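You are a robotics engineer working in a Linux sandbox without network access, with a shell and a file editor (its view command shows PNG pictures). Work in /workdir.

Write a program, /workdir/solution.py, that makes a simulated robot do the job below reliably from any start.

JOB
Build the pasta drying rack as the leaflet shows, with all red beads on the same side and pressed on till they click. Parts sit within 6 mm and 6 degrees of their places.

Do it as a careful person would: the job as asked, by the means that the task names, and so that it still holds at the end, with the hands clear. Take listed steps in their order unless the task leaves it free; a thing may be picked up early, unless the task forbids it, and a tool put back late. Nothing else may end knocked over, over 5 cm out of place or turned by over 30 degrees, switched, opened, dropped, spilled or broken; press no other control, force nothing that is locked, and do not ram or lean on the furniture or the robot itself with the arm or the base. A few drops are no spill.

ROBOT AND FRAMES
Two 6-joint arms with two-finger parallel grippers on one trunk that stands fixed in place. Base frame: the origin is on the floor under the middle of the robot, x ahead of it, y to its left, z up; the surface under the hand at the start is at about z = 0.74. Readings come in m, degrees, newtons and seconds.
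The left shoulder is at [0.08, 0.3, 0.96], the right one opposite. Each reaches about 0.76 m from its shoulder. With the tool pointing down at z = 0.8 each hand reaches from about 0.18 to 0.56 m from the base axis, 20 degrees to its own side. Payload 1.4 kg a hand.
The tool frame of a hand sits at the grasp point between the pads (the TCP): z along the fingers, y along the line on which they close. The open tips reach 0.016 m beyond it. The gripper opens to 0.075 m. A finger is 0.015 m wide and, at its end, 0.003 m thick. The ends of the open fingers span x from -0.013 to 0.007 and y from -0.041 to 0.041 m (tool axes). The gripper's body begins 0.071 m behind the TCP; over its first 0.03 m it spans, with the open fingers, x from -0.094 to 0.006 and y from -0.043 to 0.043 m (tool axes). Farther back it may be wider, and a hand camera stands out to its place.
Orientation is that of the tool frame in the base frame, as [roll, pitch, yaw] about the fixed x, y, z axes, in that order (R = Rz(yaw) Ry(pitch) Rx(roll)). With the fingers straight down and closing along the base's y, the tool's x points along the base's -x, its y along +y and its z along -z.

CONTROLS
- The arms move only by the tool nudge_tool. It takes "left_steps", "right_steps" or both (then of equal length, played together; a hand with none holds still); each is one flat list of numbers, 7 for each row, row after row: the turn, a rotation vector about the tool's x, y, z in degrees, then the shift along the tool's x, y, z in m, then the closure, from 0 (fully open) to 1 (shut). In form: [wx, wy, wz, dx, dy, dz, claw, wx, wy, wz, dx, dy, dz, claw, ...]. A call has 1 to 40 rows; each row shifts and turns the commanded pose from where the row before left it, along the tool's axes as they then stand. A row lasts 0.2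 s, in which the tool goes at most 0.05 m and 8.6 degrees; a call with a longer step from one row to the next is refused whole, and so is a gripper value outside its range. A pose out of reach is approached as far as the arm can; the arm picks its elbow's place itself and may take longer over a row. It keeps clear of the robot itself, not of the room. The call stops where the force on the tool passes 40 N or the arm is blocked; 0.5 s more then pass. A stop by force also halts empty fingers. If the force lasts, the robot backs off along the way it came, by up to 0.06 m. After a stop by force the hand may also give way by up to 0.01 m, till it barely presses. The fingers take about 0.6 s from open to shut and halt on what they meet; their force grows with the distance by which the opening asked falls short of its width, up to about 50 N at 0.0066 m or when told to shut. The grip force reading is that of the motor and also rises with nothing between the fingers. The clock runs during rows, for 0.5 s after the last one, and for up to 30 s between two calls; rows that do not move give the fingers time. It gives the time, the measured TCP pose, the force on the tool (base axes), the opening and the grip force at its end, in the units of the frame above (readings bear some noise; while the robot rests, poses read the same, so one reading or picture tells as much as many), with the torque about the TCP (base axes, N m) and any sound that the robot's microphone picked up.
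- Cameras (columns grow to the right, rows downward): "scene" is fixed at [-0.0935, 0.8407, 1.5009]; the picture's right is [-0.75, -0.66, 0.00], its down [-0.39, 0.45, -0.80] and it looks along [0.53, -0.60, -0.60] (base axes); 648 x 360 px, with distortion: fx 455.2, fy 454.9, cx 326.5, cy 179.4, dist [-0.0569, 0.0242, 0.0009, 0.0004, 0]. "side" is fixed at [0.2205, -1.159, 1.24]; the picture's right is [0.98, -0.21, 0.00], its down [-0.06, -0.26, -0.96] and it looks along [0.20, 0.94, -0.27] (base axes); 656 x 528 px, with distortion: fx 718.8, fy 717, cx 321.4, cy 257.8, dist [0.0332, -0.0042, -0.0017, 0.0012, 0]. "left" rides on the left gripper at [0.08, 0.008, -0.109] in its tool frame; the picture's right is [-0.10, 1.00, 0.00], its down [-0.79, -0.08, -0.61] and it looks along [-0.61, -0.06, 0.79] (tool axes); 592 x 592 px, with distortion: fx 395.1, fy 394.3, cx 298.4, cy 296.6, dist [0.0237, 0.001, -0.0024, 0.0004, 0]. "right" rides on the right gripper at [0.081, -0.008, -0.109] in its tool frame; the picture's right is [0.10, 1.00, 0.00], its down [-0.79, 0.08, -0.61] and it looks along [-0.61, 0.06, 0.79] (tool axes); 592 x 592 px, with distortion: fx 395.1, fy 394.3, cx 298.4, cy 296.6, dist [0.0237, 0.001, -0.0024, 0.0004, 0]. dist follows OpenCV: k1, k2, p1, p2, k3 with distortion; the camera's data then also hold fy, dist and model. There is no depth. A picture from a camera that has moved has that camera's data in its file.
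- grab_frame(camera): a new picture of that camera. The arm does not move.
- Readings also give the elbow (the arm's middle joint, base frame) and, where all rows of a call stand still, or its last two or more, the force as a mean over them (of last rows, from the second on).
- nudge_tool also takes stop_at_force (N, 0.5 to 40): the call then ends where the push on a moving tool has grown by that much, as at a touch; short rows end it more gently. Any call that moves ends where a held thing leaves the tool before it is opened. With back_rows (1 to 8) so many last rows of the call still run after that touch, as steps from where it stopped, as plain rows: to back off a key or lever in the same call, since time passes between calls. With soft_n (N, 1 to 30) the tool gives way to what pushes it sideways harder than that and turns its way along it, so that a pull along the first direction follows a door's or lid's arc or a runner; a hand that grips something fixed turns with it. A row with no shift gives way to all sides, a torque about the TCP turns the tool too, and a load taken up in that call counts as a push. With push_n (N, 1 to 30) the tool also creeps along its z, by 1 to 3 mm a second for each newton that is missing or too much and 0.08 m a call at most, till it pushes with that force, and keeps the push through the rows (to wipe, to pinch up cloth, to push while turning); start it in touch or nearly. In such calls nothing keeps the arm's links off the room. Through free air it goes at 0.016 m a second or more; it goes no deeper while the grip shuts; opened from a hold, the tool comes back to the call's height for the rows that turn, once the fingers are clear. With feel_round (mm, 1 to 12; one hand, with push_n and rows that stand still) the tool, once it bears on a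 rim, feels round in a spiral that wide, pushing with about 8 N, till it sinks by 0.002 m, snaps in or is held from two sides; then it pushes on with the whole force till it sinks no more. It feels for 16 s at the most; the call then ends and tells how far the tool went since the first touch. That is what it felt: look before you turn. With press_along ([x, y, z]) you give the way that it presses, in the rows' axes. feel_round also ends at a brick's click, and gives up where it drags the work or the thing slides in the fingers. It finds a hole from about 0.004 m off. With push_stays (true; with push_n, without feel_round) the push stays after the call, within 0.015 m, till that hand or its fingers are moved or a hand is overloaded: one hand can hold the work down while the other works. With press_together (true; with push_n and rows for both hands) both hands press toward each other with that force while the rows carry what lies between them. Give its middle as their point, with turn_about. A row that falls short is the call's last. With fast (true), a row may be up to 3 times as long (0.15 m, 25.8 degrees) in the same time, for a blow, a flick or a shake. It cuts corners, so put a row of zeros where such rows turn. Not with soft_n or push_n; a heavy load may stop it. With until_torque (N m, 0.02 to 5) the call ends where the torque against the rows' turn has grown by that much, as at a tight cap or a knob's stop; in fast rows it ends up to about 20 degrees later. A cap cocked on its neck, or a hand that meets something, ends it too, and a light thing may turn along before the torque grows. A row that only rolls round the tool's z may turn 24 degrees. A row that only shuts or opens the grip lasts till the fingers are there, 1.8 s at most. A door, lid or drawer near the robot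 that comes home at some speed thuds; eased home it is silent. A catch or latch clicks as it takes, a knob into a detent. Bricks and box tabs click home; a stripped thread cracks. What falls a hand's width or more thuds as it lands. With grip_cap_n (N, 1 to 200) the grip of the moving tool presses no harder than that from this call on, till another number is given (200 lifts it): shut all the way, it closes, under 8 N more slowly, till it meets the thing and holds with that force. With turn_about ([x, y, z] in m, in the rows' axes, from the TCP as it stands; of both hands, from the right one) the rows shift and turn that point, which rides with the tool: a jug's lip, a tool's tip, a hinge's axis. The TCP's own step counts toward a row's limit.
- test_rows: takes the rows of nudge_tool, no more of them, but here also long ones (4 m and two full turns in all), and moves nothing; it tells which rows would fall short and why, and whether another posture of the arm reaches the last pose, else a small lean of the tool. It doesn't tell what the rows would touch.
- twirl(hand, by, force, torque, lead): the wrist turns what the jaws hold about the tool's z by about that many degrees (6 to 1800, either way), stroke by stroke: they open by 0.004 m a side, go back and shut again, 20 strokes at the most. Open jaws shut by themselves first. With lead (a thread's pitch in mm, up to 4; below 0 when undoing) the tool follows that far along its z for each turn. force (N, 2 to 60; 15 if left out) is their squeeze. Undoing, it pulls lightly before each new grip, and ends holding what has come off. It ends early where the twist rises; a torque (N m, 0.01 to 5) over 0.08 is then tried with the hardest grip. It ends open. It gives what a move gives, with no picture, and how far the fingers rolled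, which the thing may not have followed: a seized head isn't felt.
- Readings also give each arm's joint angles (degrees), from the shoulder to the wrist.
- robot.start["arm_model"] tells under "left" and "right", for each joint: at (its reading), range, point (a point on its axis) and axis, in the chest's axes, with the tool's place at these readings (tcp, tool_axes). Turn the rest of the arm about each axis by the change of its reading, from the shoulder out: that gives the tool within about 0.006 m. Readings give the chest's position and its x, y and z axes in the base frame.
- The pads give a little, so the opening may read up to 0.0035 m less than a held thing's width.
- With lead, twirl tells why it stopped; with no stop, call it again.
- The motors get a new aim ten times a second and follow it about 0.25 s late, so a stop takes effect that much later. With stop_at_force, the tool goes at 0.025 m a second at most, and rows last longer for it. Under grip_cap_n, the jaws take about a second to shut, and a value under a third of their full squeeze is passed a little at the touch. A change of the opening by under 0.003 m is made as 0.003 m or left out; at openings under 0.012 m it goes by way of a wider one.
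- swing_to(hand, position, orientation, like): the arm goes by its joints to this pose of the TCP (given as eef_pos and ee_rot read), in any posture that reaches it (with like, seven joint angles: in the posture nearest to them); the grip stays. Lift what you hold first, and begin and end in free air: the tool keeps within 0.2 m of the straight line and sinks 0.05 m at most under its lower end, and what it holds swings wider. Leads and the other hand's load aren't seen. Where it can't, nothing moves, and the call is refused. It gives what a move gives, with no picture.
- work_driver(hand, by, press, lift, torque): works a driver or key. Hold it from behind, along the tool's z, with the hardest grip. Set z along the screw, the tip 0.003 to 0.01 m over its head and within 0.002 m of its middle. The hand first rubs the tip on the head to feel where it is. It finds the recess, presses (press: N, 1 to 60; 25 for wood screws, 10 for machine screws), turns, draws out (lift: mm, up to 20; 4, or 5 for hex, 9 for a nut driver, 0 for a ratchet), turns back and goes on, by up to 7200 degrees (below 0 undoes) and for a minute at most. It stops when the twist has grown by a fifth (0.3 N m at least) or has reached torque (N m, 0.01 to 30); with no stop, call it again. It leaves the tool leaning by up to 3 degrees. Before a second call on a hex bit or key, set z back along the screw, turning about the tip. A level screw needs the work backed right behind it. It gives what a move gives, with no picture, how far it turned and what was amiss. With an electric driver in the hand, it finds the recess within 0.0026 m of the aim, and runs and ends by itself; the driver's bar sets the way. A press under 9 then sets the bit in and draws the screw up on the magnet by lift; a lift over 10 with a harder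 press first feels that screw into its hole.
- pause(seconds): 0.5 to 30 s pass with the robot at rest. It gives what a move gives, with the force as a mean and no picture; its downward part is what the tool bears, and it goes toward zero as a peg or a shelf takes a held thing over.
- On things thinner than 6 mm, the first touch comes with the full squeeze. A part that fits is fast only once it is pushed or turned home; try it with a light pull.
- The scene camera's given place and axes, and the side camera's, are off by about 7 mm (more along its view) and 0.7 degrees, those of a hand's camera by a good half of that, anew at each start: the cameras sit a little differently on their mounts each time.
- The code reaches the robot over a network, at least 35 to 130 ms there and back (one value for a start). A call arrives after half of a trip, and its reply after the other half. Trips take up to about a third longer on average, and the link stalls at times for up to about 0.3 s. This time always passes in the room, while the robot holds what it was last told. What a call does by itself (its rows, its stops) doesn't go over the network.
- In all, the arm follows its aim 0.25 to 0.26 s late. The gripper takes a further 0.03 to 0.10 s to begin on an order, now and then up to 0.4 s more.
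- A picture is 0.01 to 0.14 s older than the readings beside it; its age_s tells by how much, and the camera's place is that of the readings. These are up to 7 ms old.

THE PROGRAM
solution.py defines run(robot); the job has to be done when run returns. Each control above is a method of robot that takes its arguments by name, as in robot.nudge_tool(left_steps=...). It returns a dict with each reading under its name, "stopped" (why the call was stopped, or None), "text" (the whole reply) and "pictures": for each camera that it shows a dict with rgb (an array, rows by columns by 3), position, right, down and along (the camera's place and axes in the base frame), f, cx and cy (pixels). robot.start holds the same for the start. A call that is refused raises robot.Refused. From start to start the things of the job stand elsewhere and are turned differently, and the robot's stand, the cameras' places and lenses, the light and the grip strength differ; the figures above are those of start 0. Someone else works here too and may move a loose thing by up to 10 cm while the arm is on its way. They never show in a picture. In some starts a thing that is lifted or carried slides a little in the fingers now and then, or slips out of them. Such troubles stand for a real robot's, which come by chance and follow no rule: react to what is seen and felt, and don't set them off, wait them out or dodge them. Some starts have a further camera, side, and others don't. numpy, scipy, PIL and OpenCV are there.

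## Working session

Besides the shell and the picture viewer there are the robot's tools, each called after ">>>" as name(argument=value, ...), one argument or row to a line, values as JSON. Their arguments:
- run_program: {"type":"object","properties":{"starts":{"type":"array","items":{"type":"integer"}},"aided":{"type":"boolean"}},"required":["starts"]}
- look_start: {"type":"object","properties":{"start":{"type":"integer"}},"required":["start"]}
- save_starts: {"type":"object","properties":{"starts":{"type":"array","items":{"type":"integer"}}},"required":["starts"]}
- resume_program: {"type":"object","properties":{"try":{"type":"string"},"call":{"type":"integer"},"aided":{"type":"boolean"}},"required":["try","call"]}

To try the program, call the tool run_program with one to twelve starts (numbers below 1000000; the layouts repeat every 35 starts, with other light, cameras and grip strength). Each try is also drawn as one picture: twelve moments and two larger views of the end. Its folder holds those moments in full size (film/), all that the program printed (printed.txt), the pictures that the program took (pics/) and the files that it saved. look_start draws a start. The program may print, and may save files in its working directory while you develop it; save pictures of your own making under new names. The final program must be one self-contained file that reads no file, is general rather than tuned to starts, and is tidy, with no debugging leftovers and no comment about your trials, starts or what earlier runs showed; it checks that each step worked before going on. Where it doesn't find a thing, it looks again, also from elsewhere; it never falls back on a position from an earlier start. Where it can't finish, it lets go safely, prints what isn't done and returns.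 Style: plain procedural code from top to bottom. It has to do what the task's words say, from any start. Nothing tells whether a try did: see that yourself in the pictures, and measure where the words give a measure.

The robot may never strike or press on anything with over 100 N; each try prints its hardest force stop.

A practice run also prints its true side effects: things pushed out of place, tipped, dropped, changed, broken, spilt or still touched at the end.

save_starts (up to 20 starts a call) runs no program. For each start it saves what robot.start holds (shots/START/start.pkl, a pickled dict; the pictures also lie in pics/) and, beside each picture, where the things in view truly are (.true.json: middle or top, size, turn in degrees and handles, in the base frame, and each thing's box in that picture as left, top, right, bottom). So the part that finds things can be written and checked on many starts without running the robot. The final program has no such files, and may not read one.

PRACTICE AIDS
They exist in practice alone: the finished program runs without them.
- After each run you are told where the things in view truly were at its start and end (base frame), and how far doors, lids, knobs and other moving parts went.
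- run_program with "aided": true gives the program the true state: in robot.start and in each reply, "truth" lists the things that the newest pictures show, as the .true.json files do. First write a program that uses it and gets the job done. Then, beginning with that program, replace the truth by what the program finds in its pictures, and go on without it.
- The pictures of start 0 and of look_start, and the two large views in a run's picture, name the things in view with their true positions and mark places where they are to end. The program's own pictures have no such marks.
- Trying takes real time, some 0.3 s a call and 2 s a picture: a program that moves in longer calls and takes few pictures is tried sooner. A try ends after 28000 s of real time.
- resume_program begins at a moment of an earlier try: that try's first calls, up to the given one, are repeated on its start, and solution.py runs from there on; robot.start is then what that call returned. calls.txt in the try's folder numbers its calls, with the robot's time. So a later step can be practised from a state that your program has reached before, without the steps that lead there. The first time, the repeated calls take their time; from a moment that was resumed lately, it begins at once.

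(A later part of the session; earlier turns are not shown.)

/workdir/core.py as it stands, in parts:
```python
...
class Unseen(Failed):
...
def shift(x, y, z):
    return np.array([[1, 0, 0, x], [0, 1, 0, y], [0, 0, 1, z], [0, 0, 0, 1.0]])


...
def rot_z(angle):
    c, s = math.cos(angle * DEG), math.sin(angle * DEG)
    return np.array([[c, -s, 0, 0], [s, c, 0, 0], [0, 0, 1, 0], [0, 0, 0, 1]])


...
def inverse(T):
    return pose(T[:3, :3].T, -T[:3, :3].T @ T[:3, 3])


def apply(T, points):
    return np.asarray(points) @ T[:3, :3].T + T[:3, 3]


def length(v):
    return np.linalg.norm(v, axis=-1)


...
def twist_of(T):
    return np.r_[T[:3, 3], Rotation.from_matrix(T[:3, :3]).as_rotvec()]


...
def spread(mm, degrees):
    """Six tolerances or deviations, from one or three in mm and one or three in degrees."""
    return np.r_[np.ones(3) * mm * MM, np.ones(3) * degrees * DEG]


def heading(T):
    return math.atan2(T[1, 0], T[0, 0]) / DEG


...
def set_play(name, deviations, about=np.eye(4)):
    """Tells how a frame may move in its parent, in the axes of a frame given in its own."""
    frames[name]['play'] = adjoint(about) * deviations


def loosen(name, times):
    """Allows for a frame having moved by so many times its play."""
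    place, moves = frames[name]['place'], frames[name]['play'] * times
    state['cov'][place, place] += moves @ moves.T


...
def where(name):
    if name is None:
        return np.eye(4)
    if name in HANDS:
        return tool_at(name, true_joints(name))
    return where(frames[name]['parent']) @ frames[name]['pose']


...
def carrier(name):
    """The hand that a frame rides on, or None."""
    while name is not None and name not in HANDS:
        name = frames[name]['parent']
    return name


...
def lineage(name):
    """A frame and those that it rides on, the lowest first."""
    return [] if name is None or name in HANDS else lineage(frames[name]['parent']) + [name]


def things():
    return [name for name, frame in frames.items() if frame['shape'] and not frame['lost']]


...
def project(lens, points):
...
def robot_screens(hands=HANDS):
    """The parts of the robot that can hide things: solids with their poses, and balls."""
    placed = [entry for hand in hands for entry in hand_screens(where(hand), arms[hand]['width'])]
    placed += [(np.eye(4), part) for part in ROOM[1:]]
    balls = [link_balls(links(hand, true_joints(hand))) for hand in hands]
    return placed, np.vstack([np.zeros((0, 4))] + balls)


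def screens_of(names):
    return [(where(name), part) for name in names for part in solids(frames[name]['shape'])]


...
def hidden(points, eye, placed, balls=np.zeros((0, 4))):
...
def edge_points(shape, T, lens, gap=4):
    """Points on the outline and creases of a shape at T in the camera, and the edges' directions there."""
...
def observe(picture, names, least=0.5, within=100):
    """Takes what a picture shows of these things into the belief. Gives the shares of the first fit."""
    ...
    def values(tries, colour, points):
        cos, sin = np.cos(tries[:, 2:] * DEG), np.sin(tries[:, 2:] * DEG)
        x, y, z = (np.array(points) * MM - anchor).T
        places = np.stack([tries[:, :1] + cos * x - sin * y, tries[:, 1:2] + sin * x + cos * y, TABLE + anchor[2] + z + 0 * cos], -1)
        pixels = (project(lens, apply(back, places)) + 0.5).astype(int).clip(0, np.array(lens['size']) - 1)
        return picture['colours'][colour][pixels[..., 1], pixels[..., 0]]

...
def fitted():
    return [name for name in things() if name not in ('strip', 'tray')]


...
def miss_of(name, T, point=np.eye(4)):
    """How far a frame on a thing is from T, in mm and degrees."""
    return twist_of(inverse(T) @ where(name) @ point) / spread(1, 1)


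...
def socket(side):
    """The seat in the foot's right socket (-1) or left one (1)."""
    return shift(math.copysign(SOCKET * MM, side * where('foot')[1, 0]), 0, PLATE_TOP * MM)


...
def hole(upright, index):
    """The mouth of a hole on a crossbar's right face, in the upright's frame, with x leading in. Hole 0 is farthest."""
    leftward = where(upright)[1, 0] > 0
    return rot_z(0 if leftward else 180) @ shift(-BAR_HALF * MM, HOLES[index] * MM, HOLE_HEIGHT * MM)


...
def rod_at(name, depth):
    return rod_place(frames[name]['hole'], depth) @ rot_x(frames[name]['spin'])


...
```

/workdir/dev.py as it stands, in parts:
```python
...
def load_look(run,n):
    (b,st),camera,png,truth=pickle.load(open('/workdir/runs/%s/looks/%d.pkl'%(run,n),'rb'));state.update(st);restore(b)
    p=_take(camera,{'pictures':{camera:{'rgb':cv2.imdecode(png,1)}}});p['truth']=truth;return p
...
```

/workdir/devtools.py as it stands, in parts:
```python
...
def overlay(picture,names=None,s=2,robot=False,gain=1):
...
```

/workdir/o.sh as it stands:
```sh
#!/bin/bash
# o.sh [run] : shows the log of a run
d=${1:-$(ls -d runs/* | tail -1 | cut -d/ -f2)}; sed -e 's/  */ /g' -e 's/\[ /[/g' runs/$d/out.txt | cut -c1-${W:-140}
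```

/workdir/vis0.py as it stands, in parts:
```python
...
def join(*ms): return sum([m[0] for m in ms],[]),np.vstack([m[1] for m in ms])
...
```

View /workdir/tmp/m.png

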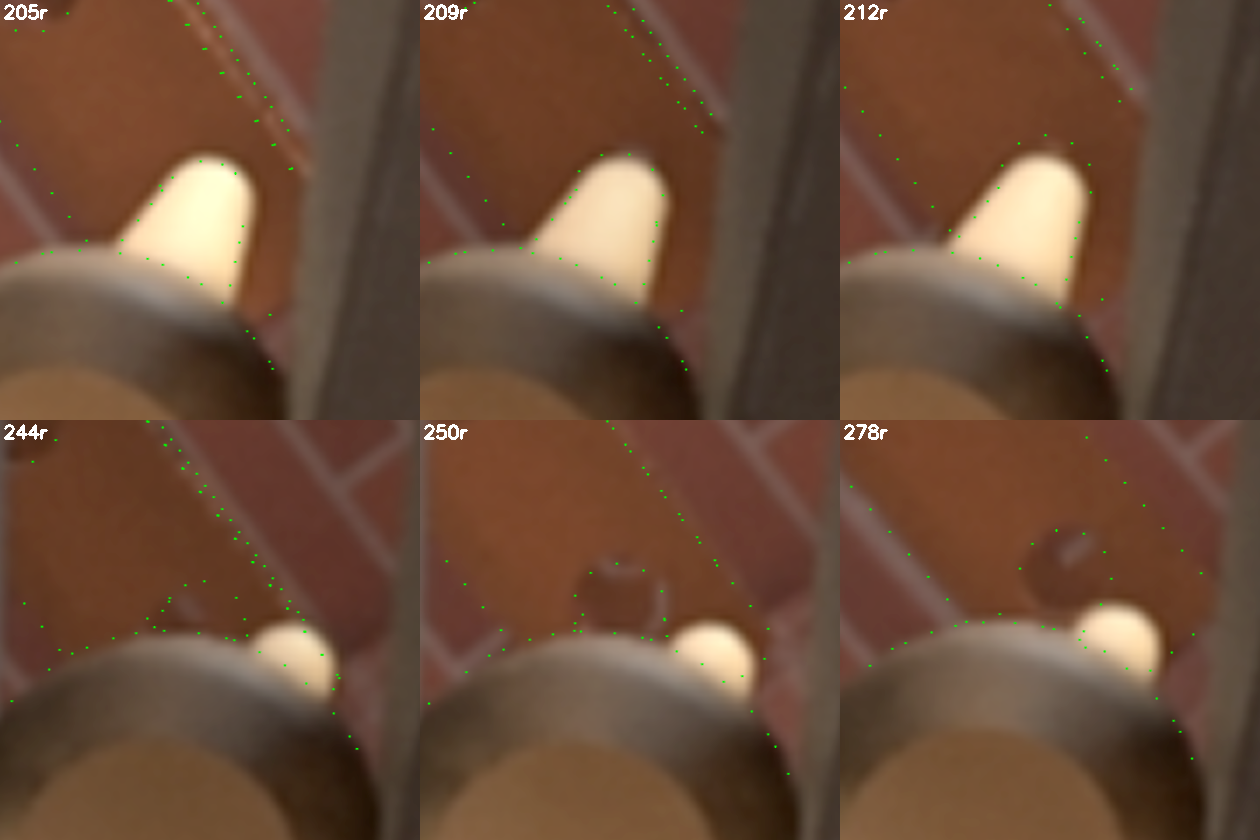

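```bash
cd /workdir && cat > tmp/d1.py <<'E'
import sys;sys.path.insert(0,'/workdir')
from dev import *
p=load_look('034_start7',205);name='rod 5'
C=where(p['camera']);T=inverse(C)@where(name)
print('cam in rod',inverse(T)[:3,3]*1000,'miss',miss_of(name,rod_at(name,0)@TIP,TIP))
P,D=edge_points(ROD,T,p['lens']);P=P[P[:,0]>.1];W=apply(C@T,P);print((P*1000).round(0)[:,0])
rb,balls=robot_screens()
print('robot',hidden(W,C[:3,3],rb,balls)*1);print('own',hidden(W,C[:3,3],screens_of([name]))*1);print('up',hidden(W,C[:3,3],screens_of(UPRIGHTS))*1)
print('rods',hidden(apply(C,apply(T,P)*3),C[:3,3],screens_of(r for r in RODS if r!=name))*1)
import glob
for run in sorted(glob.glob('runs/034_*')):
    out={}
    for f in sorted(os.listdir(run+'/looks'),key=lambda f:int(f[:-4]))[::4]:
        (b,st),*_=pickle.load(open(run+'/looks/'+f,'rb'))
        for n in RODS:
            fr=b[2].get(n)
            if fr and fr['parent']=='right' and fr['hole'] not in out: out[fr['hole']]=round(math.asin(fr['pose'][2,0])/DEG)
    print(run,list(out.values()))
E
python tmp/d1.py
```

```text
cam in rod [-143.18   -9.22   23.54] miss [-3.33 -1.51  2.13 -0.2  -0.23 -0.04]
[219. 189. 159. 129. 249. 249. 227. 197. 167. 137. 107. 249. 249.]
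robot [0 0 0 0 0 0 0 0 0 0 0 0 0]
own [0 0 0 0 0 0 0 0 0 0 1 0 0]
up [0 0 0 0 0 0 0 0 0 0 0 0 0]
rods [0 0 0 0 0 0 0 0 0 0 0 0 0]
runs/034_start0 [20, 15, 20, 15, 15, 10]
runs/034_start10 [34, 35, 35, 35, 35, 35]
runs/034_start3 [35, 30, 30, 30, 30, 30]
runs/034_start43 [35, 50, 50, 45, 35, 35]
runs/034_start44 [11, 10, 10, 10, 10, 26]
runs/034_start48 [35]
runs/034_start49 [34, 36, 30, 26, 25, 21]
runs/034_start54 [35, 35, 35, 38, 35, 35]
runs/034_start57 [35, 34, 20, 15, 10, 5]
runs/034_start63 []
runs/034_start66 [51, 35, 36, 45, 35, 35]
runs/034_start7 [39]
```

```bash
cd /workdir && for s in 0 10 43 48 57 66 54; do echo "== $s"; ./o.sh 034_start$s | grep -B1 "not seen" | grep -v -E "^--|TROUBLE" | cut -c1-140; done; cat > t11.py <<'E'
import sys,glob,re
for run in sorted(glob.glob('runs/%s_*'%sys.argv[1])):
    out=[];cur=None
    for l in open(run+'/out.txt'):
        w=l.split()
        if 'STEP' in l:
            cur=[w[3][4:5].upper()+''.join(w[4:5]),''] if w[3] in('fit_rod','fit_bead') else None
            if cur: out.append(cur)
        elif cur and len(w)>1:
            if w[1]=='pushed': cur[1]+='p'
            if w[1]=='at' and w[2] in('30',): cur[1]+='|'
            if w[1]=='TROUBLE': cur[1]+='!'
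    print(run[5:],' '.join(a+':'+b for a,b in out))
E
python t11.py 034
```

```text
== 0
119 look l tray:0.00/116 d0.0/0.0
402 look rl rod3:0.79/65,0.54/74 d0.1/0.4 foot:0.78/599,0.30/300 d0.8/0.0 upright1:0.83/104,0.30/300 d0.1/0.4
== 10
265 look rl rod4:0.08/55,0.23/78 d0.0/0.0 foot:0.26/385,0.36/445 d0.0/0.0 upright1:0.31/106,0.65/138 d0.0/0.0
298 look rl rod4:0.38/43,0.39/74 d0.0/0.0 foot:0.49/430,0.34/472 d0.1/0.0 upright1:0.68/107,0.89/146 d0.1/0.0
== 43
112 look l tray:0.02/175 d0.0/0.0
210 look l rod5:0.41/77 d0.0/0.0 foot:0.74/713 d0.1/0.0 upright0:0.91/474 d0.0/0.0
260 look r foot:0.68/205 d0.7/0.1 upright0:0.35/21 d0.0/0.1 rod5:0.00/0 d0.1/0.0 upright1:0.81/75 d0.0/0.5
419 look l rod4:0.26/76 d0.0/0.0 foot:0.74/383 d0.5/0.0 upright1:0.70/296 d0.1/0.1
634 look l rod3:0.32/71 d0.0/0.0 foot:0.95/374 d0.0/0.0 upright1:0.96/342 d0.0/0.0
651 look l rod3:0.34/69 d0.0/0.0 foot:0.88/380 d0.1/0.0 upright1:0.89/345 d0.0/0.1
== 48
236 look rl rod5:0.37/66,0.74/166 d0.4/0.3 foot:0.31/304,0.85/231 d0.9/0.1 upright0:0.30/102,0.85/231 d0.0/0.1
245 look rl rod5:0.51/58,0.23/66 d1.1/2.7 foot:0.68/192,0.70/474 d21.9/14.2 upright0:0.72/70,0.80/364 d0.2/0.4
334 look r foot:0.66/532 d0.1/0.0 upright0:0.60/242 d0.1/0.0 rod5:0.20/64 d0.1/0.0
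334 CK trouble t=850 cpu=287
334 FAILED the rod 5 is not seen where it should be ['attempt', 'fit_rod', 'finish_rod', 'retake_rod', 'grasp_rod', 'approach', 'watch']
== 57
182 look l rod0:0.31/72 d0.0/0.0 foot:0.91/418 d0.1/0.0 upright0:0.91/418 d0.0/0.0
480 look r foot:0.83/526 d1.5/0.2 upright1:0.83/160 d0.4/0.4 rod4:0.00/0 d0.4/0.0 upright0:0.82/308 d0.1/0.2
488 look r foot:0.82/528 d0.3/0.1 upright1:0.81/158 d0.2/0.2 rod4:0.00/0 d0.4/0.0 upright0:0.81/311 d0.0/0.1
595 look l rod5:0.78/41 d0.0/0.1 foot:0.48/559 d0.0/0.0 upright1:0.37/400 d0.0/0.0
603 look rl foot:0.17/903,0.37/550 d0.0/0.0 upright0:0.08/358,0.35/191 d0.0/0.0 rod5:0.08/117,0.72/34 d0.0/0.0
== 66
33 look l holder:0.55/595 d8.0/2.7 upright0:0.21/292 d0.1/0.1
298 look rl rod5:0.80/44,0.85/74 d0.1/0.1 foot:0.53/416,0.25/408 d0.4/0.0 upright1:0.58/109,0.68/99 d0.0/0.1
477 look l rod2:0.81/27 d0.0/0.0 foot:0.48/821 d0.0/0.0 upright1:0.43/552 d0.0/0.0
536 look r foot:0.81/467 d0.8/0.1 upright1:0.86/128 d0.2/0.1 rod3:0.00/0 d0.2/0.0 upright0:0.84/234 d0.1/0.0
== 54
034_start0 R0:p|p R1:p|p R2:p|p!pp R3:p|p R4:p|p R5:p|p B0:p B1:p!p!p!p!
034_start10 R0:p|p R1:p|!!p R2:p|p R3:p|p R4:p|p R5:p|p B0:p B1:p B2:p B3:p B4:p B5:p
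034_start3 R0:p|p R1:p|p R2:p|p R3:p|pp R4:p|p R5:p|p B0:p!p!p!p B1:p B2:pp B3:p B4:p B5:p
034_start43 R0:p|!p! R1:pp|p R2:p!pppppp!pp|p R3:ppp!p!ppp|p R4:p|p R5:p|p B0:p!!!!
034_start44 R0:!p|p R1:p|p R2:p|p R3:pp|p R4:p|p R5:pp|p B0:p B1:p B2:p B3:p B4:p B5:p
034_start48 R0:pp!!pppppp|!!
034_start49 R0:pp|p R1:p|p R2:p|p R3:p|pppppp!p R4:p|p R5:p|p B0:pp!p!p!p!
034_start54 R0:pp|p R1:p|p R2:p|pppp R3:p|p R4:p|ppppp R5:p|p B0:p!p!p!!
034_start57 R0:p!p|p R1:p|p R2:p|p R3:p|p R4:p|p!! R5:p|pp!!p B0:p B1:p B2:ppp B3:pp B4:p B5:p
034_start63 
034_start66 R0:p|p R1:p|!p R2:p|p R3:p|p!pp! R4:p|p R5:p|p B0:p!p!p!p!
034_start7 R0:pp!!pppppp!pppppp!
```

```bash
cd /workdir && cat > v2.py <<'E'
# v2.py RUN:n ... : overlays from several runs
import sys
from dev import *
ims=[]
for a in sys.argv[1:]:
    run,n=a.split(':');p=load_look(run.replace('.','_start'),int(n))
    im=overlay(p,s=2,gain=1.3);im=im[::-1,::-1].copy() if p['camera'][0] in 'lr' else im
    im=cv2.resize(im[:800],None,fx=.55,fy=.55,interpolation=cv2.INTER_AREA) if 0 else cv2.resize(im,None,fx=.55,fy=.55,interpolation=cv2.INTER_AREA)
    cv2.putText(im,a+p['camera'][0],(3,18),0,.6,(255,255,255),2);ims.append(im)
c=2 if len(ims)<5 else 3
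while len(ims)%c: ims.append(ims[0]*0)
cv2.imwrite('tmp/m.png',np.vstack([np.hstack(ims[i:i+c]) for i in range(0,len(ims),c)]))
E
python v2.py 034.0:402 034.10:264 034.10:265 034.57:182 034.57:595 034.43:210
```

```text
(no output)
```

View /workdir/tmp/m.png

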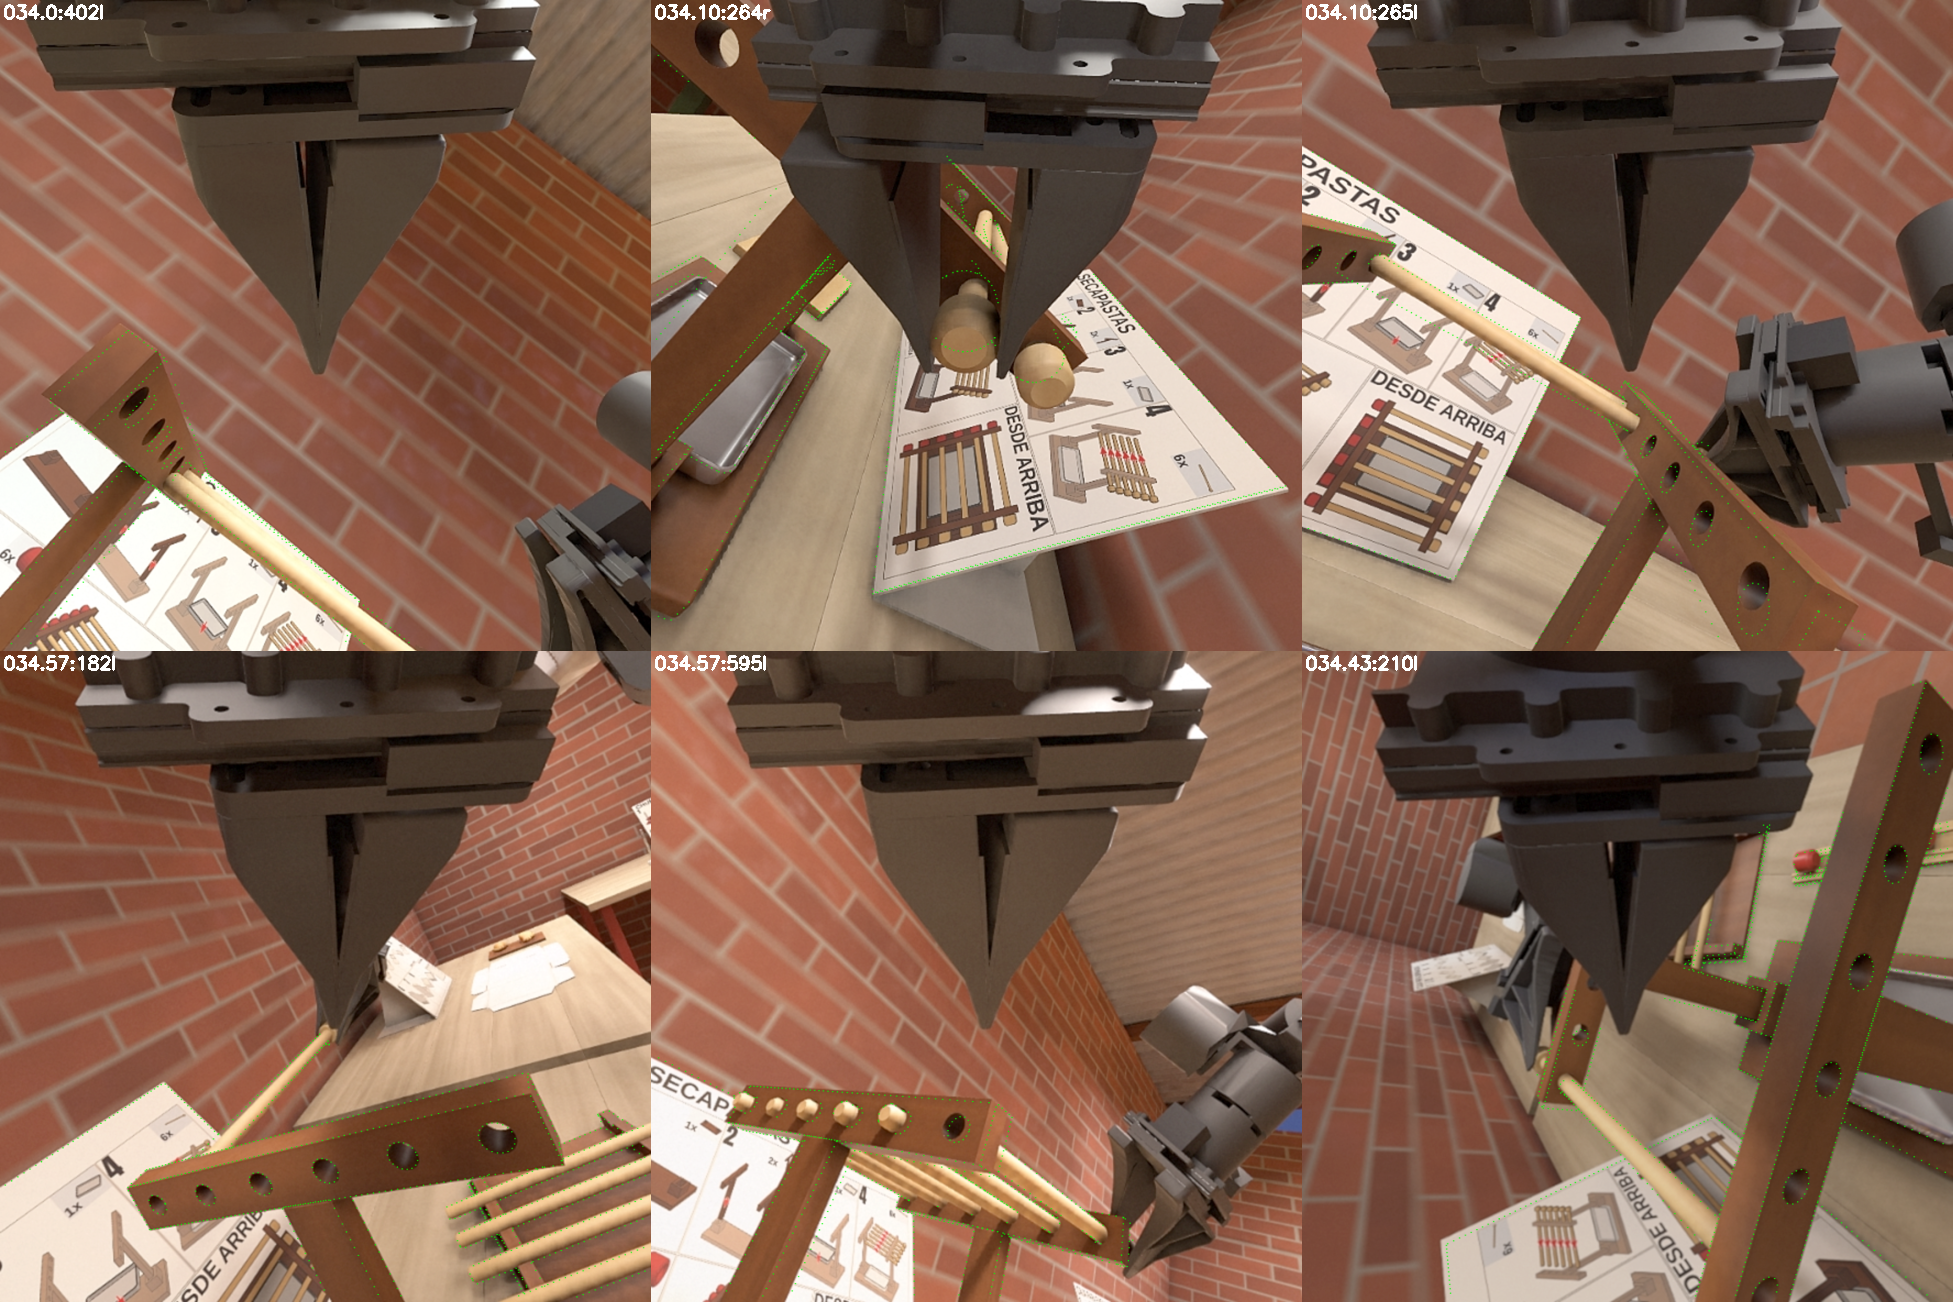

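```bash
cd /workdir && cat > tr.py <<'E'
# tr.py RUN:n ... : truth of foot and uprights against the belief
import sys
from dev import *
for a in sys.argv[1:]:
    run,n=a.split(':');p=load_look(run.replace('.','_start'),int(n));s=a
    for t in p['truth']:
        k=[w for w in('foot','tray','upright','rod','bead') if w in t['name']][0]
        off={'foot':(0,0,.026),'upright':(0,0,.115),'rod':(.12,0,0)}.get(k)
        if off and (k!='rod' or t['centre'][2]>.8):
            m=min((m for m in things() if m.startswith(k)),key=lambda m:length(apply(where(m),off)-t['centre']))
            if k!='rod' or carrier(m): s+=' %s(%s y%.0f t%d)'%(k[:2],','.join('%.0f'%x for x in (t['centre']-apply(where(m),off))*1000),(t['yaw']+90*(k=='rod')-heading(where(m))+90)%180-90,t['tilt'])
    print(s)
E
python tr.py 034.0:399 034.0:402 034.10:260 034.10:265 034.10:298 034.57:595 034.57:603 034.66:298 034.66:477 034.48:236 034.48:245 034.43:210 2>&1 | tail -14; ./o.sh 034_start10 | awk '$1>=250 && $1<=300' | grep -v CK | cut -c1-130 | head -30
```

```text
Traceback (most recent call last):
  File "/workdir/tr.py", line 5, in <module>
    run,n=a.split(':');p=load_look(run.replace('.','_start'),int(n));s=a
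                         ~~~~~~~~~^^^^^^^^^^^^^^^^^^^^^^^^^^^^^^^^^^
  File "/workdir/dev.py", line 49, in load_look
    (b,st),camera,png,truth=pickle.load(open('/workdir/runs/%s/looks/%d.pkl'%(run,n),'rb'));state.update(st);restore(b)
                                        ~~~~^^^^^^^^^^^^^^^^^^^^^^^^^^^^^^^^^^^^^^^^^^^^^^
FileNotFoundError: [Errno 2] No such file or directory: '/workdir/runs/034_start0/looks/399.pkl'
252 look rl rod4:0.74/49,0.87/90 d0.2/0.1 foot:0.66/411,0.87/485 d0.4/0.0 upright0:0.62/144,0.82/300 d0.1/0.2
252 at 100 [-1.9 0.9 -0.1 0.7 -0. 0. ]
255 look rl rod4:0.77/47,0.86/78 d0.2/0.1 foot:0.79/475,0.87/454 d0.5/0.1 upright1:0.85/99,0.94/152 d0.1/0.2
255 at 188 [-1.3 0.5 -1.5 0. 0.3 -0.1]
260 look rl rod4:0.87/48,0.82/73 d0.6/0.4 foot:0.67/458,0.50/446 d2.4/0.2 upright1:0.66/115,0.92/138 d0.0/0.1
260 doubt [0.6 2.7]
261 look l rod4:0.82/165 d6.8/11.4 foot:0.52/435 d0.5/0.0 upright1:0.89/128 d0.0/0.0
261 doubt [4. 4.5]
262 look l rod4:0.80/166 d0.5/0.4 foot:0.46/440 d0.3/0.0 upright1:0.89/129 d0.0/0.0
262 surprise 58.5
265 look rl rod4:0.08/55,0.23/78 d0.0/0.0 foot:0.26/385,0.36/445 d0.0/0.0 upright1:0.31/106,0.65/138 d0.0/0.0
265 TROUBLE the rod 4 is not seen where it should be
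271 guess foot 0.61 [0.54 0.12 0.74]
273 look rl foot:0.73/706,0.83/617 d0.6/0.0 upright0:0.71/360,0.77/434 d0.6/1.9 rod4:0.24/62,0.60/117 d5.3/2.9
273 choose 0.22 51
275 look r foot:0.79/701 d0.2/0.0 upright0:0.81/339 d0.1/0.0 rod4:0.59/65 d3.3/1.8
277 look r foot:0.77/578 d0.1/0.0 upright0:0.80/279 d0.1/0.0 rod4:0.50/65 d0.7/0.5
282 look r foot:0.65/502 d0.4/0.0 upright0:0.74/239 d0.0/0.0 rod4:0.46/64 d0.1/0.0
284 width 0.0214
286 look rl rod4:0.14/44,0.84/81 d2.6/1.3 foot:0.72/355,0.82/474 d0.4/0.0 upright1:0.51/111,0.89/154 d0.1/0.1
290 look rl rod4:0.20/46,0.84/81 d0.9/0.6 foot:0.76/425,0.78/468 d0.8/0.2 upright1:0.73/102,0.92/149 d0.0/0.1
290 at 196.1534117451884 [2.3 -1.1 4.3 -0.3 -0.6 0. ]
293 look rl rod4:0.21/47,0.79/75 d0.2/0.1 foot:0.78/434,0.80/478 d0.2/0.2 upright1:0.60/98,0.89/153 d0.1/0.1
293 at 188 [3. -2.6 2.4 -0.6 -0.1 -0.3]
298 look rl rod4:0.38/43,0.39/74 d0.0/0.0 foot:0.49/430,0.34/472 d0.1/0.0 upright1:0.68/107,0.89/146 d0.1/0.0
298 TROUBLE the rod 4 is not seen where it should be
```

```bash
cd /workdir && python - <<'E'
from dev import *
ims=[]
for run,n,name,off in(('034_start57',182,'rod 0',.2),('034_start43',210,'rod 5',.17),('034_start43',419,'rod 4',.2),('034_start43',634,'rod 3',.2),('034_start57',595,'rod 5',.22),('034_start66',477,'rod 2',.22)):
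    p=load_look(run,n);R=60;S=4
    sh=observe(p,[m for m in fitted() if lineage(m)[0] in('foot',)]);print(run,n,{k:(round(float(a),2),int(b)) for k,(a,b) in sh.items()})
    T=inverse(where(p['camera']))@where(name)@shift(off,0,0)
    u,v=project(p['lens'],T[:3,3]).astype(int).clip(R,np.array(p['lens']['size'])-R)
    ims.append(overlay(p,s=S,gain=1)[(v-R)*S:(v+R)*S,(u-R)*S:(u+R)*S][::-1,::-1])
cv2.imwrite('tmp/m.png',np.vstack([np.hstack(ims[:3]),np.hstack(ims[3:])]))
E
```

```text
034_start57 182 {'upright 0': (0.93, 418)}
034_start43 210 {'foot': (0.68, 101), 'upright 0': (0.95, 472), 'upright 1': (0.2, 139)}
034_start43 419 {'rod 2': (0.77, 44), 'rod 5': (0.98, 43), 'upright 1': (0.68, 295)}
034_start43 634 {'rod 4': (0.81, 32), 'upright 1': (0.98, 341)}
034_start57 595 {'rod 0': (0.85, 26), 'rod 3': (0.93, 27), 'rod 4': (1.0, 39), 'upright 0': (0.71, 158), 'upright 1': (0.21, 307)}
034_start66 477 {'foot': (0.55, 234), 'rod 3': (0.82, 49), 'rod 4': (0.95, 62), 'rod 5': (0.73, 59), 'upright 0': (0.79, 34), 'upright 1': (0.23, 378)}
```

View /workdir/tmp/m.png

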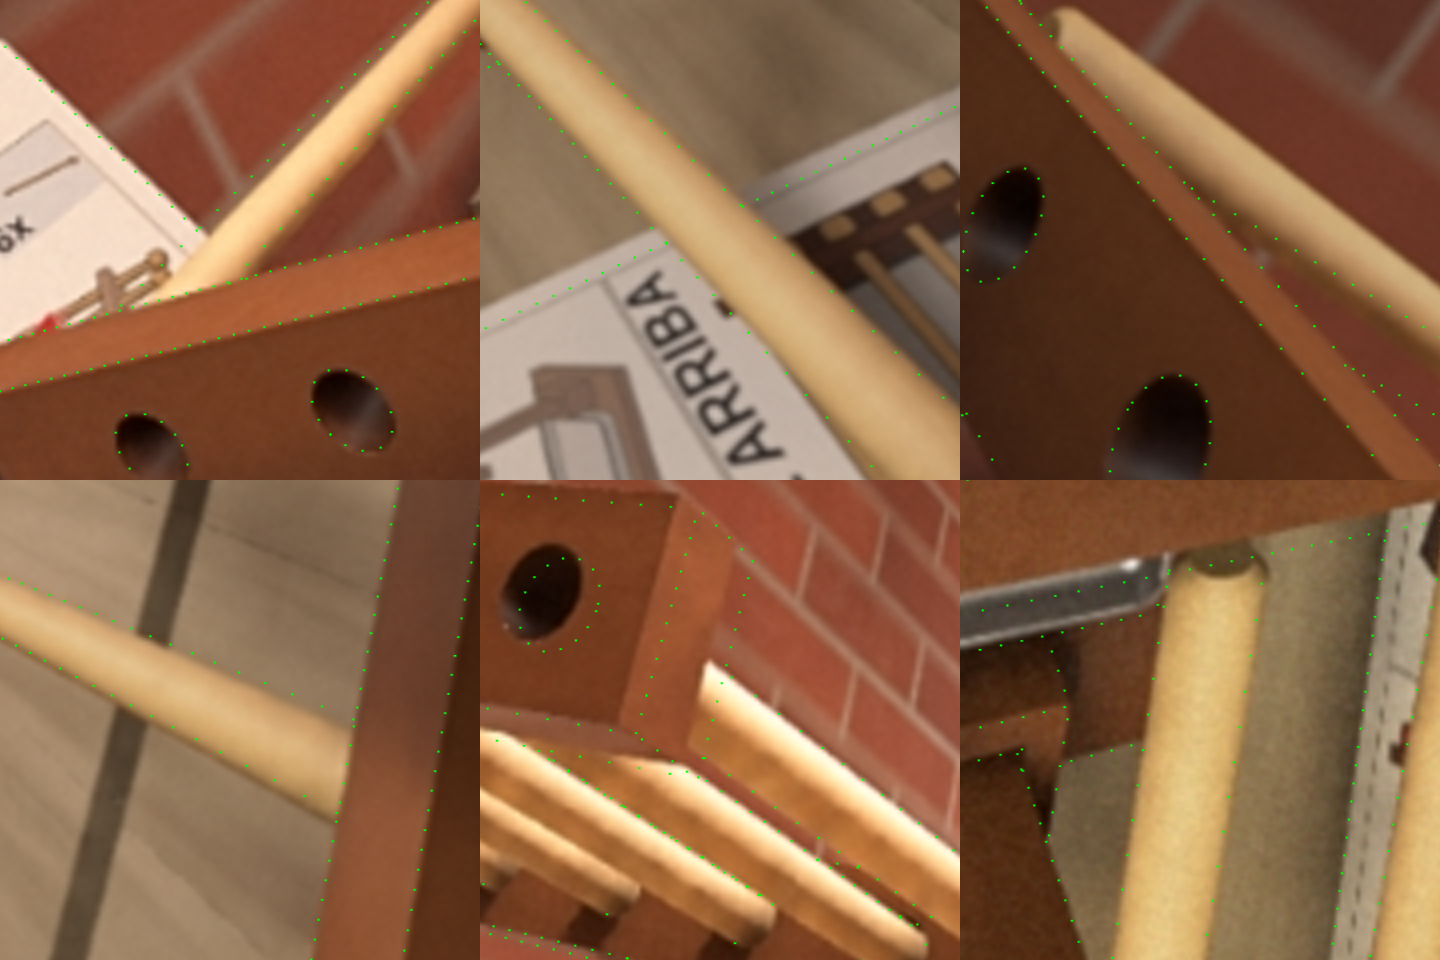

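```bash
cd /workdir && ./o.sh 034_start57 | awk '$1>=575 && $1<=596' | grep -v CK | cut -c1-130; python - <<'E'
from dev import *
for run,n in(('034_start57',595),('034_start66',477)):
  for who,times in((None,0),('upright 1',1),('upright 1',4),('foot',1),('foot',4),('cam',1)):
    p=load_look(run,n);b={m:where(m) for m in things()}
    if who=='cam':
        pl=np.arange(6,12)+arms['left']['place'].start;state['cov'][pl,pl]+=(PASSING*4)**2
    elif who: loosen(who,times)
    sh=observe(p,[m for m in fitted() if lineage(m)[0] in('foot',) or carrier(m)]);print(n,who,times,' '.join('%s:%.2f'%(k[:2]+k[-1],a) for k,(a,c) in sh.items()),twist_of(inverse(b['upright 1'])@where('upright 1'))/spread(1,1))
E
```

```text
575 look l rod5:0.74/42 d0.0/0.1 foot:0.69/574 d0.0/0.0 upright1:0.67/405 d0.0/0.0
575 doubt [0.9 0.4]
576 look l rod5:0.76/41 d0.0/0.0 foot:0.68/572 d0.0/0.0 upright1:0.67/403 d0.0/0.0
576 surprise 2.5
579 look rl rod5:0.58/47,0.85/41 d0.1/0.1 foot:0.75/744,0.69/576 d0.0/0.0 upright1:0.71/279,0.66/403 d0.0/0.1
579 doubt [0.9 0.4]
580 look l rod5:0.84/40 d0.0/0.0 foot:0.68/575 d0.0/0.0 upright1:0.66/403 d0.0/0.0
580 doubt [0.9 0.3]
581 look l rod5:0.82/40 d0.0/0.0 foot:0.69/571 d0.0/0.0 upright1:0.67/401 d0.0/0.0
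581 surprise 0.6
583 pushed [3.5 0.2 -3.4 0.5 0.9 -0.1]
585 look rl rod5:0.55/48,0.72/41 d0.2/0.5 foot:0.79/760,0.47/571 d1.2/0.0 upright1:0.78/305,0.37/401 d0.1/0.3
585 seen [3.4 -0.4 -1.8 0.4 0.5 -0.4] aim [1.2 -1.7 0. -0.2 0. -0.1]
588 look rl rod5:0.57/48,0.78/41 d0.1/0.1 foot:0.76/742,0.45/567 d0.6/0.1 upright1:0.76/290,0.33/397 d0.0/0.1
588 doubt [1.1 0.4]
589 look l rod5:0.78/40 d0.1/0.0 foot:0.67/570 d2.9/0.7 upright1:0.63/399 d0.0/0.0
589 doubt [1.1 0.4]
590 look l rod5:0.76/40 d0.0/0.0 foot:0.69/565 d0.1/0.0 upright1:0.66/396 d0.0/0.0
590 surprise 1.5
593 look rl rod5:0.56/49,0.74/42 d0.0/0.0 foot:0.78/739,0.48/568 d1.5/0.5 upright1:0.76/294,0.38/398 d0.1/0.1
593 doubt [0.9 0.4]
594 look l rod5:0.76/41 d0.0/0.1 foot:0.47/567 d0.1/0.0 upright1:0.36/400 d0.0/0.3
594 doubt [1. 0.4]
595 look l rod5:0.78/41 d0.0/0.1 foot:0.48/559 d0.0/0.0 upright1:0.37/400 d0.0/0.0
595 TROUBLE the upright 1 is not seen where it should be
595 None 0 ro0:0.85 ro3:0.93 ro4:1.00 ro5:0.88 up0:0.72 up1:0.20 [-0.04  0.04 -0.03  0.01  0.   -0.03]
595 upright 1 1 ro0:0.92 ro3:0.93 ro4:1.00 ro5:0.88 up0:0.74 up1:0.48 [-0.03  0.03 -0.03  0.   -0.   -0.04]
595 upright 1 4 ro0:0.88 ro3:0.80 ro4:0.83 ro5:0.88 up0:0.77 up1:0.52 [ 0.5  -0.34  0.05  0.21  0.24  0.49]
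595 foot 1 ro0:0.81 ro3:0.77 ro4:0.90 ro5:0.88 up0:0.76 up1:0.53 [ 1.33 -1.25  0.03  0.03  0.   -0.64]
595 foot 4 ro0:0.88 ro3:0.93 ro4:1.00 ro5:0.88 up0:0.73 up1:0.49 [-0.23  0.07 -0.02  0.01  0.01 -0.  ]
595 cam 1 ro0:0.85 ro3:0.93 ro4:1.00 ro5:0.88 up0:0.74 up1:0.21 [-0.    0.02 -0.01  0.01  0.01  0.  ]
477 None 0 fot:0.54 ro2:0.96 ro3:0.82 ro4:0.95 ro5:0.71 up0:0.79 up1:0.24 [-0.    0.    0.01 -0.    0.01  0.01]
477 upright 1 1 fot:0.55 ro2:0.96 ro3:0.82 ro4:0.94 ro5:0.79 up0:0.82 up1:0.34 [-0.04 -0.01  0.   -0.03  0.16 -0.11]
477 upright 1 4 fot:0.54 ro2:0.96 ro3:0.81 ro4:0.95 ro5:0.79 up0:0.82 up1:0.46 [ 0.    0.04  0.01 -0.01  0.2  -0.18]
477 foot 1 fot:0.44 ro2:0.96 ro3:0.82 ro4:0.95 ro5:0.78 up0:0.79 up1:0.44 [ 0.68  0.18  0.01 -0.   -0.    0.05]
477 foot 4 fot:0.44 ro2:0.96 ro3:0.84 ro4:0.95 ro5:0.76 up0:0.79 up1:0.45 [ 0.72  0.18  0.01 -0.   -0.    0.04]
477 cam 1 fot:0.50 ro2:0.96 ro3:0.74 ro4:0.89 ro5:0.66 up0:0.82 up1:0.51 [ 0.03 -0.04 -0.    0.    0.02  0.02]
```

```bash
cd /workdir && python tr.py 034.57:595 034.66:477 034.10:265 034.0:402 034.66:298 034.48:236 034.48:245; python - <<'E'
from dev import *
for run,n in(('034_start57',595),('034_start66',477)):
  for k in range(4):
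    p=load_look(run,n);b={m:where(m) for m in things()};who='upright 1'
    set_play(who,spread(1,1.5));loosen(who,1)
    sh=observe(p,[who]);T=hole(who,5);print(n,' '.join('%s:%.2f'%(k[:2]+k[-1],a) for k,(a,c) in sh.items()),twist_of(inverse(b[who]@T)@where(who)@T)/spread(1,1),twist_of(inverse(where('foot')@socket(1))@b[who]@rot_z(0 if (inverse(where('foot'))@b[who])[0,0]>0 else 180))/spread(1,1))
E
```

```text
034.57:595 fo(1,-2,0 y-0 t0) up(-0,1,0 y-1 t1) up(0,-1,0 y-0 t1) ro(3,0,1 y-2 t90)
034.66:477 fo(0,-0,-1 y-0 t0) up(-1,2,0 y0 t1) up(1,1,-0 y-0 t2) ro(-2,1,4 y-41 t88)
034.10:265 fo(3,1,-1 y-1 t0) up(4,-2,0 y-1 t2) up(4,0,-0 y-0 t0) ro(18,-3,1 y-8 t88)
034.0:402 fo(1,0,-0 y0 t0) up(1,-0,1 y0 t1) up(2,3,-0 y1 t2) ro(1,-1,-2 y0 t92)
034.66:298 fo(-1,-0,-0 y0 t0) up(-1,-0,-0 y-0 t0) up(-1,-3,-0 y-0 t0) ro(-1,-1,0 y-0 t90)
034.48:236 fo(24,-4,0 y-14 t0) up(50,-6,0 y-14 t0) up(-1,-6,-0 y-13 t0) ro(15,0,7 y-8 t86)
034.48:245 fo(25,-3,0 y-14 t0) up(51,-6,0 y-14 t0) up(-0,-5,-0 y-14 t0) ro(15,1,14 y-48 t84)
595 up1:0.86 [ 4.66  0.17 -0.02  0.04  1.08 -0.58] [-0.37  0.88  0.26 -0.29  0.37  0.61]
595 up1:0.86 [ 4.66  0.17 -0.02  0.04  1.08 -0.58] [-0.37  0.88  0.26 -0.29  0.37  0.61]
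595 up1:0.86 [ 4.66  0.17 -0.02  0.04  1.08 -0.58] [-0.37  0.88  0.26 -0.29  0.37  0.61]
595 up1:0.86 [ 4.66  0.17 -0.02  0.04  1.08 -0.58] [-0.37  0.88  0.26 -0.29  0.37  0.61]
477 up1:0.90 [ 1.65  0.7  -0.72 -0.22  0.71  0.51] [-0.07  0.61 -0.89 -0.35 -0.16 -0.38]
477 up1:0.90 [ 1.65  0.7  -0.72 -0.22  0.71  0.51] [-0.07  0.61 -0.89 -0.35 -0.16 -0.38]
477 up1:0.90 [ 1.65  0.7  -0.72 -0.22  0.71  0.51] [-0.07  0.61 -0.89 -0.35 -0.16 -0.38]
477 up1:0.90 [ 1.65  0.7  -0.72 -0.22  0.71  0.51] [-0.07  0.61 -0.89 -0.35 -0.16 -0.38]
```

```bash
cd /workdir && ./o.sh 034_start48 | awk '$1>=186 && $1<=246' | grep -v CK | cut -c1-130; python v2.py 034.48:232 034.48:233 034.48:235 034.48:236
```

```text
190 look rl rod5:0.87/63,0.48/165 d0.2/0.2 foot:0.68/287,0.66/288 d0.2/0.2 upright0:0.68/105,0.66/288 d0.0/0.4
195 look rl rod5:0.85/63,0.46/184 d0.1/0.1 foot:0.70/328,0.67/292 d0.0/0.0 upright0:0.69/116,0.67/292 d0.0/0.0
195 doubt [0.4 1. ]
196 look l rod5:0.88/181 d3.2/4.4 foot:0.69/290 d0.0/0.0 upright0:0.69/290 d0.0/0.0
196 doubt [5.6 0.7]
197 look l rod5:0.77/181 d0.2/0.6 foot:0.67/292 d0.1/0.0 upright0:0.67/292 d0.0/0.0
197 surprise 21.8
200 look rl rod5:0.42/64,0.79/181 d0.3/0.5 foot:0.44/307,0.69/295 d0.1/0.0 upright0:0.38/102,0.69/295 d0.0/0.0
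200 doubt [3.8 0.6]
201 look l rod5:0.72/180 d0.1/0.4 foot:0.67/296 d0.1/0.0 upright0:0.67/296 d0.0/0.0
201 doubt [3.5 0.5]
202 look l rod5:0.71/180 d0.1/0.3 foot:0.66/297 d0.1/0.0 upright0:0.66/297 d0.0/0.0
202 surprise 2.0
205 look rl rod5:0.45/64,0.87/181 d0.2/0.5 foot:0.39/303,0.69/297 d0.1/0.0 upright0:0.36/100,0.69/297 d0.0/0.0
205 doubt [3. 0.5]
206 look l rod5:0.81/181 d0.1/0.3 foot:0.71/299 d0.0/0.0 upright0:0.71/299 d0.0/0.0
206 doubt [2.9 0.5]
207 look l rod5:0.73/181 d0.1/0.2 foot:0.70/300 d0.1/0.0 upright0:0.70/300 d0.0/0.0
207 surprise 0.7
209 pushed [7.7 0.1 -0.4 -0.2 0.1 0.1]
211 look rl rod5:0.52/59,0.79/180 d2.5/0.6 foot:0.68/306,0.66/286 d1.1/0.0 upright0:0.70/103,0.66/286 d0.0/0.6
211 seen [2.2 -1.1 -1.9 0.3 -1.1 0.5] aim [1.2 -1.4 3.5 -0.3 -0.2 0. ]
214 look rl rod5:0.49/63,0.86/180 d0.2/0.4 foot:0.47/308,0.68/297 d0.0/0.0 upright0:0.44/104,0.68/297 d0.0/0.6
214 doubt [1.1 0.6]
215 look l rod5:0.77/177 d0.1/0.3 foot:0.69/298 d0.1/0.0 upright0:0.69/298 d0.0/0.0
215 doubt [1.1 0.5]
216 look l rod5:0.75/175 d0.1/0.3 foot:0.70/297 d0.1/0.0 upright0:0.70/297 d0.0/0.0
216 surprise 1.1
219 look rl rod5:0.40/62,0.83/172 d0.1/0.4 foot:0.42/300,0.72/302 d0.1/0.0 upright0:0.39/98,0.72/302 d0.0/0.0
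219 doubt [1.1 0.5]
220 look l rod5:0.80/171 d0.0/0.3 foot:0.65/304 d0.1/0.0 upright0:0.65/304 d0.0/0.0
220 doubt [1.1 0.5]
221 look l rod5:0.75/168 d0.1/0.2 foot:0.71/305 d0.1/0.0 upright0:0.71/305 d0.0/0.0
221 surprise 0.5
223 pushed [7.2 0.2 0.3 -0.1 -0.1 -0.1]
225 look rl rod5:0.49/58,0.88/172 d0.3/0.3 foot:0.72/307,0.63/284 d0.1/0.1 upright0:0.67/105,0.63/284 d0.1/1.1
225 seen [2.6 0.3 -0.4 -0. 0.4 -0.1] aim [1.1 -1.8 3.3 -0.1 -0.3 -0.2]
228 look rl rod5:0.44/58,0.77/174 d0.4/0.3 foot:0.68/310,0.67/283 d0.5/0.1 upright0:0.65/106,0.67/283 d0.1/0.7
228 seen [3.1 -1. -1.9 -0.6 2.3 -1. ]
231 look rl rod5:0.46/63,0.90/170 d0.2/0.4 foot:0.70/299,0.66/298 d0.0/0.0 upright0:0.74/96,0.66/298 d0.1/1.3
231 doubt [3. 0.5]
232 look l rod5:0.86/175 d0.4/0.2 foot:0.06/287 d21.0/14.1 upright0:0.06/287 d0.0/0.0
232 doubt [2.8 0.7]
233 look l rod5:0.80/167 d1.3/0.2 foot:0.87/225 d4.4/0.0 upright0:0.87/225 d0.0/0.0
233 surprise 10.3
236 look rl rod5:0.37/66,0.74/166 d0.4/0.3 foot:0.31/304,0.85/231 d0.9/0.1 upright0:0.30/102,0.85/231 d0.0/0.1
236 TROUBLE the rod 5 is not seen where it should be
237 choose 2.02 12
237 spin -80 100
245 look rl rod5:0.51/58,0.23/66 d1.1/2.7 foot:0.68/192,0.70/474 d21.9/14.2 upright0:0.72/70,0.80/364 d0.2/0.4
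245 TROUBLE the rod 5 is not seen where it should be
245 choose 0.11 15
245 spin -30 228
```

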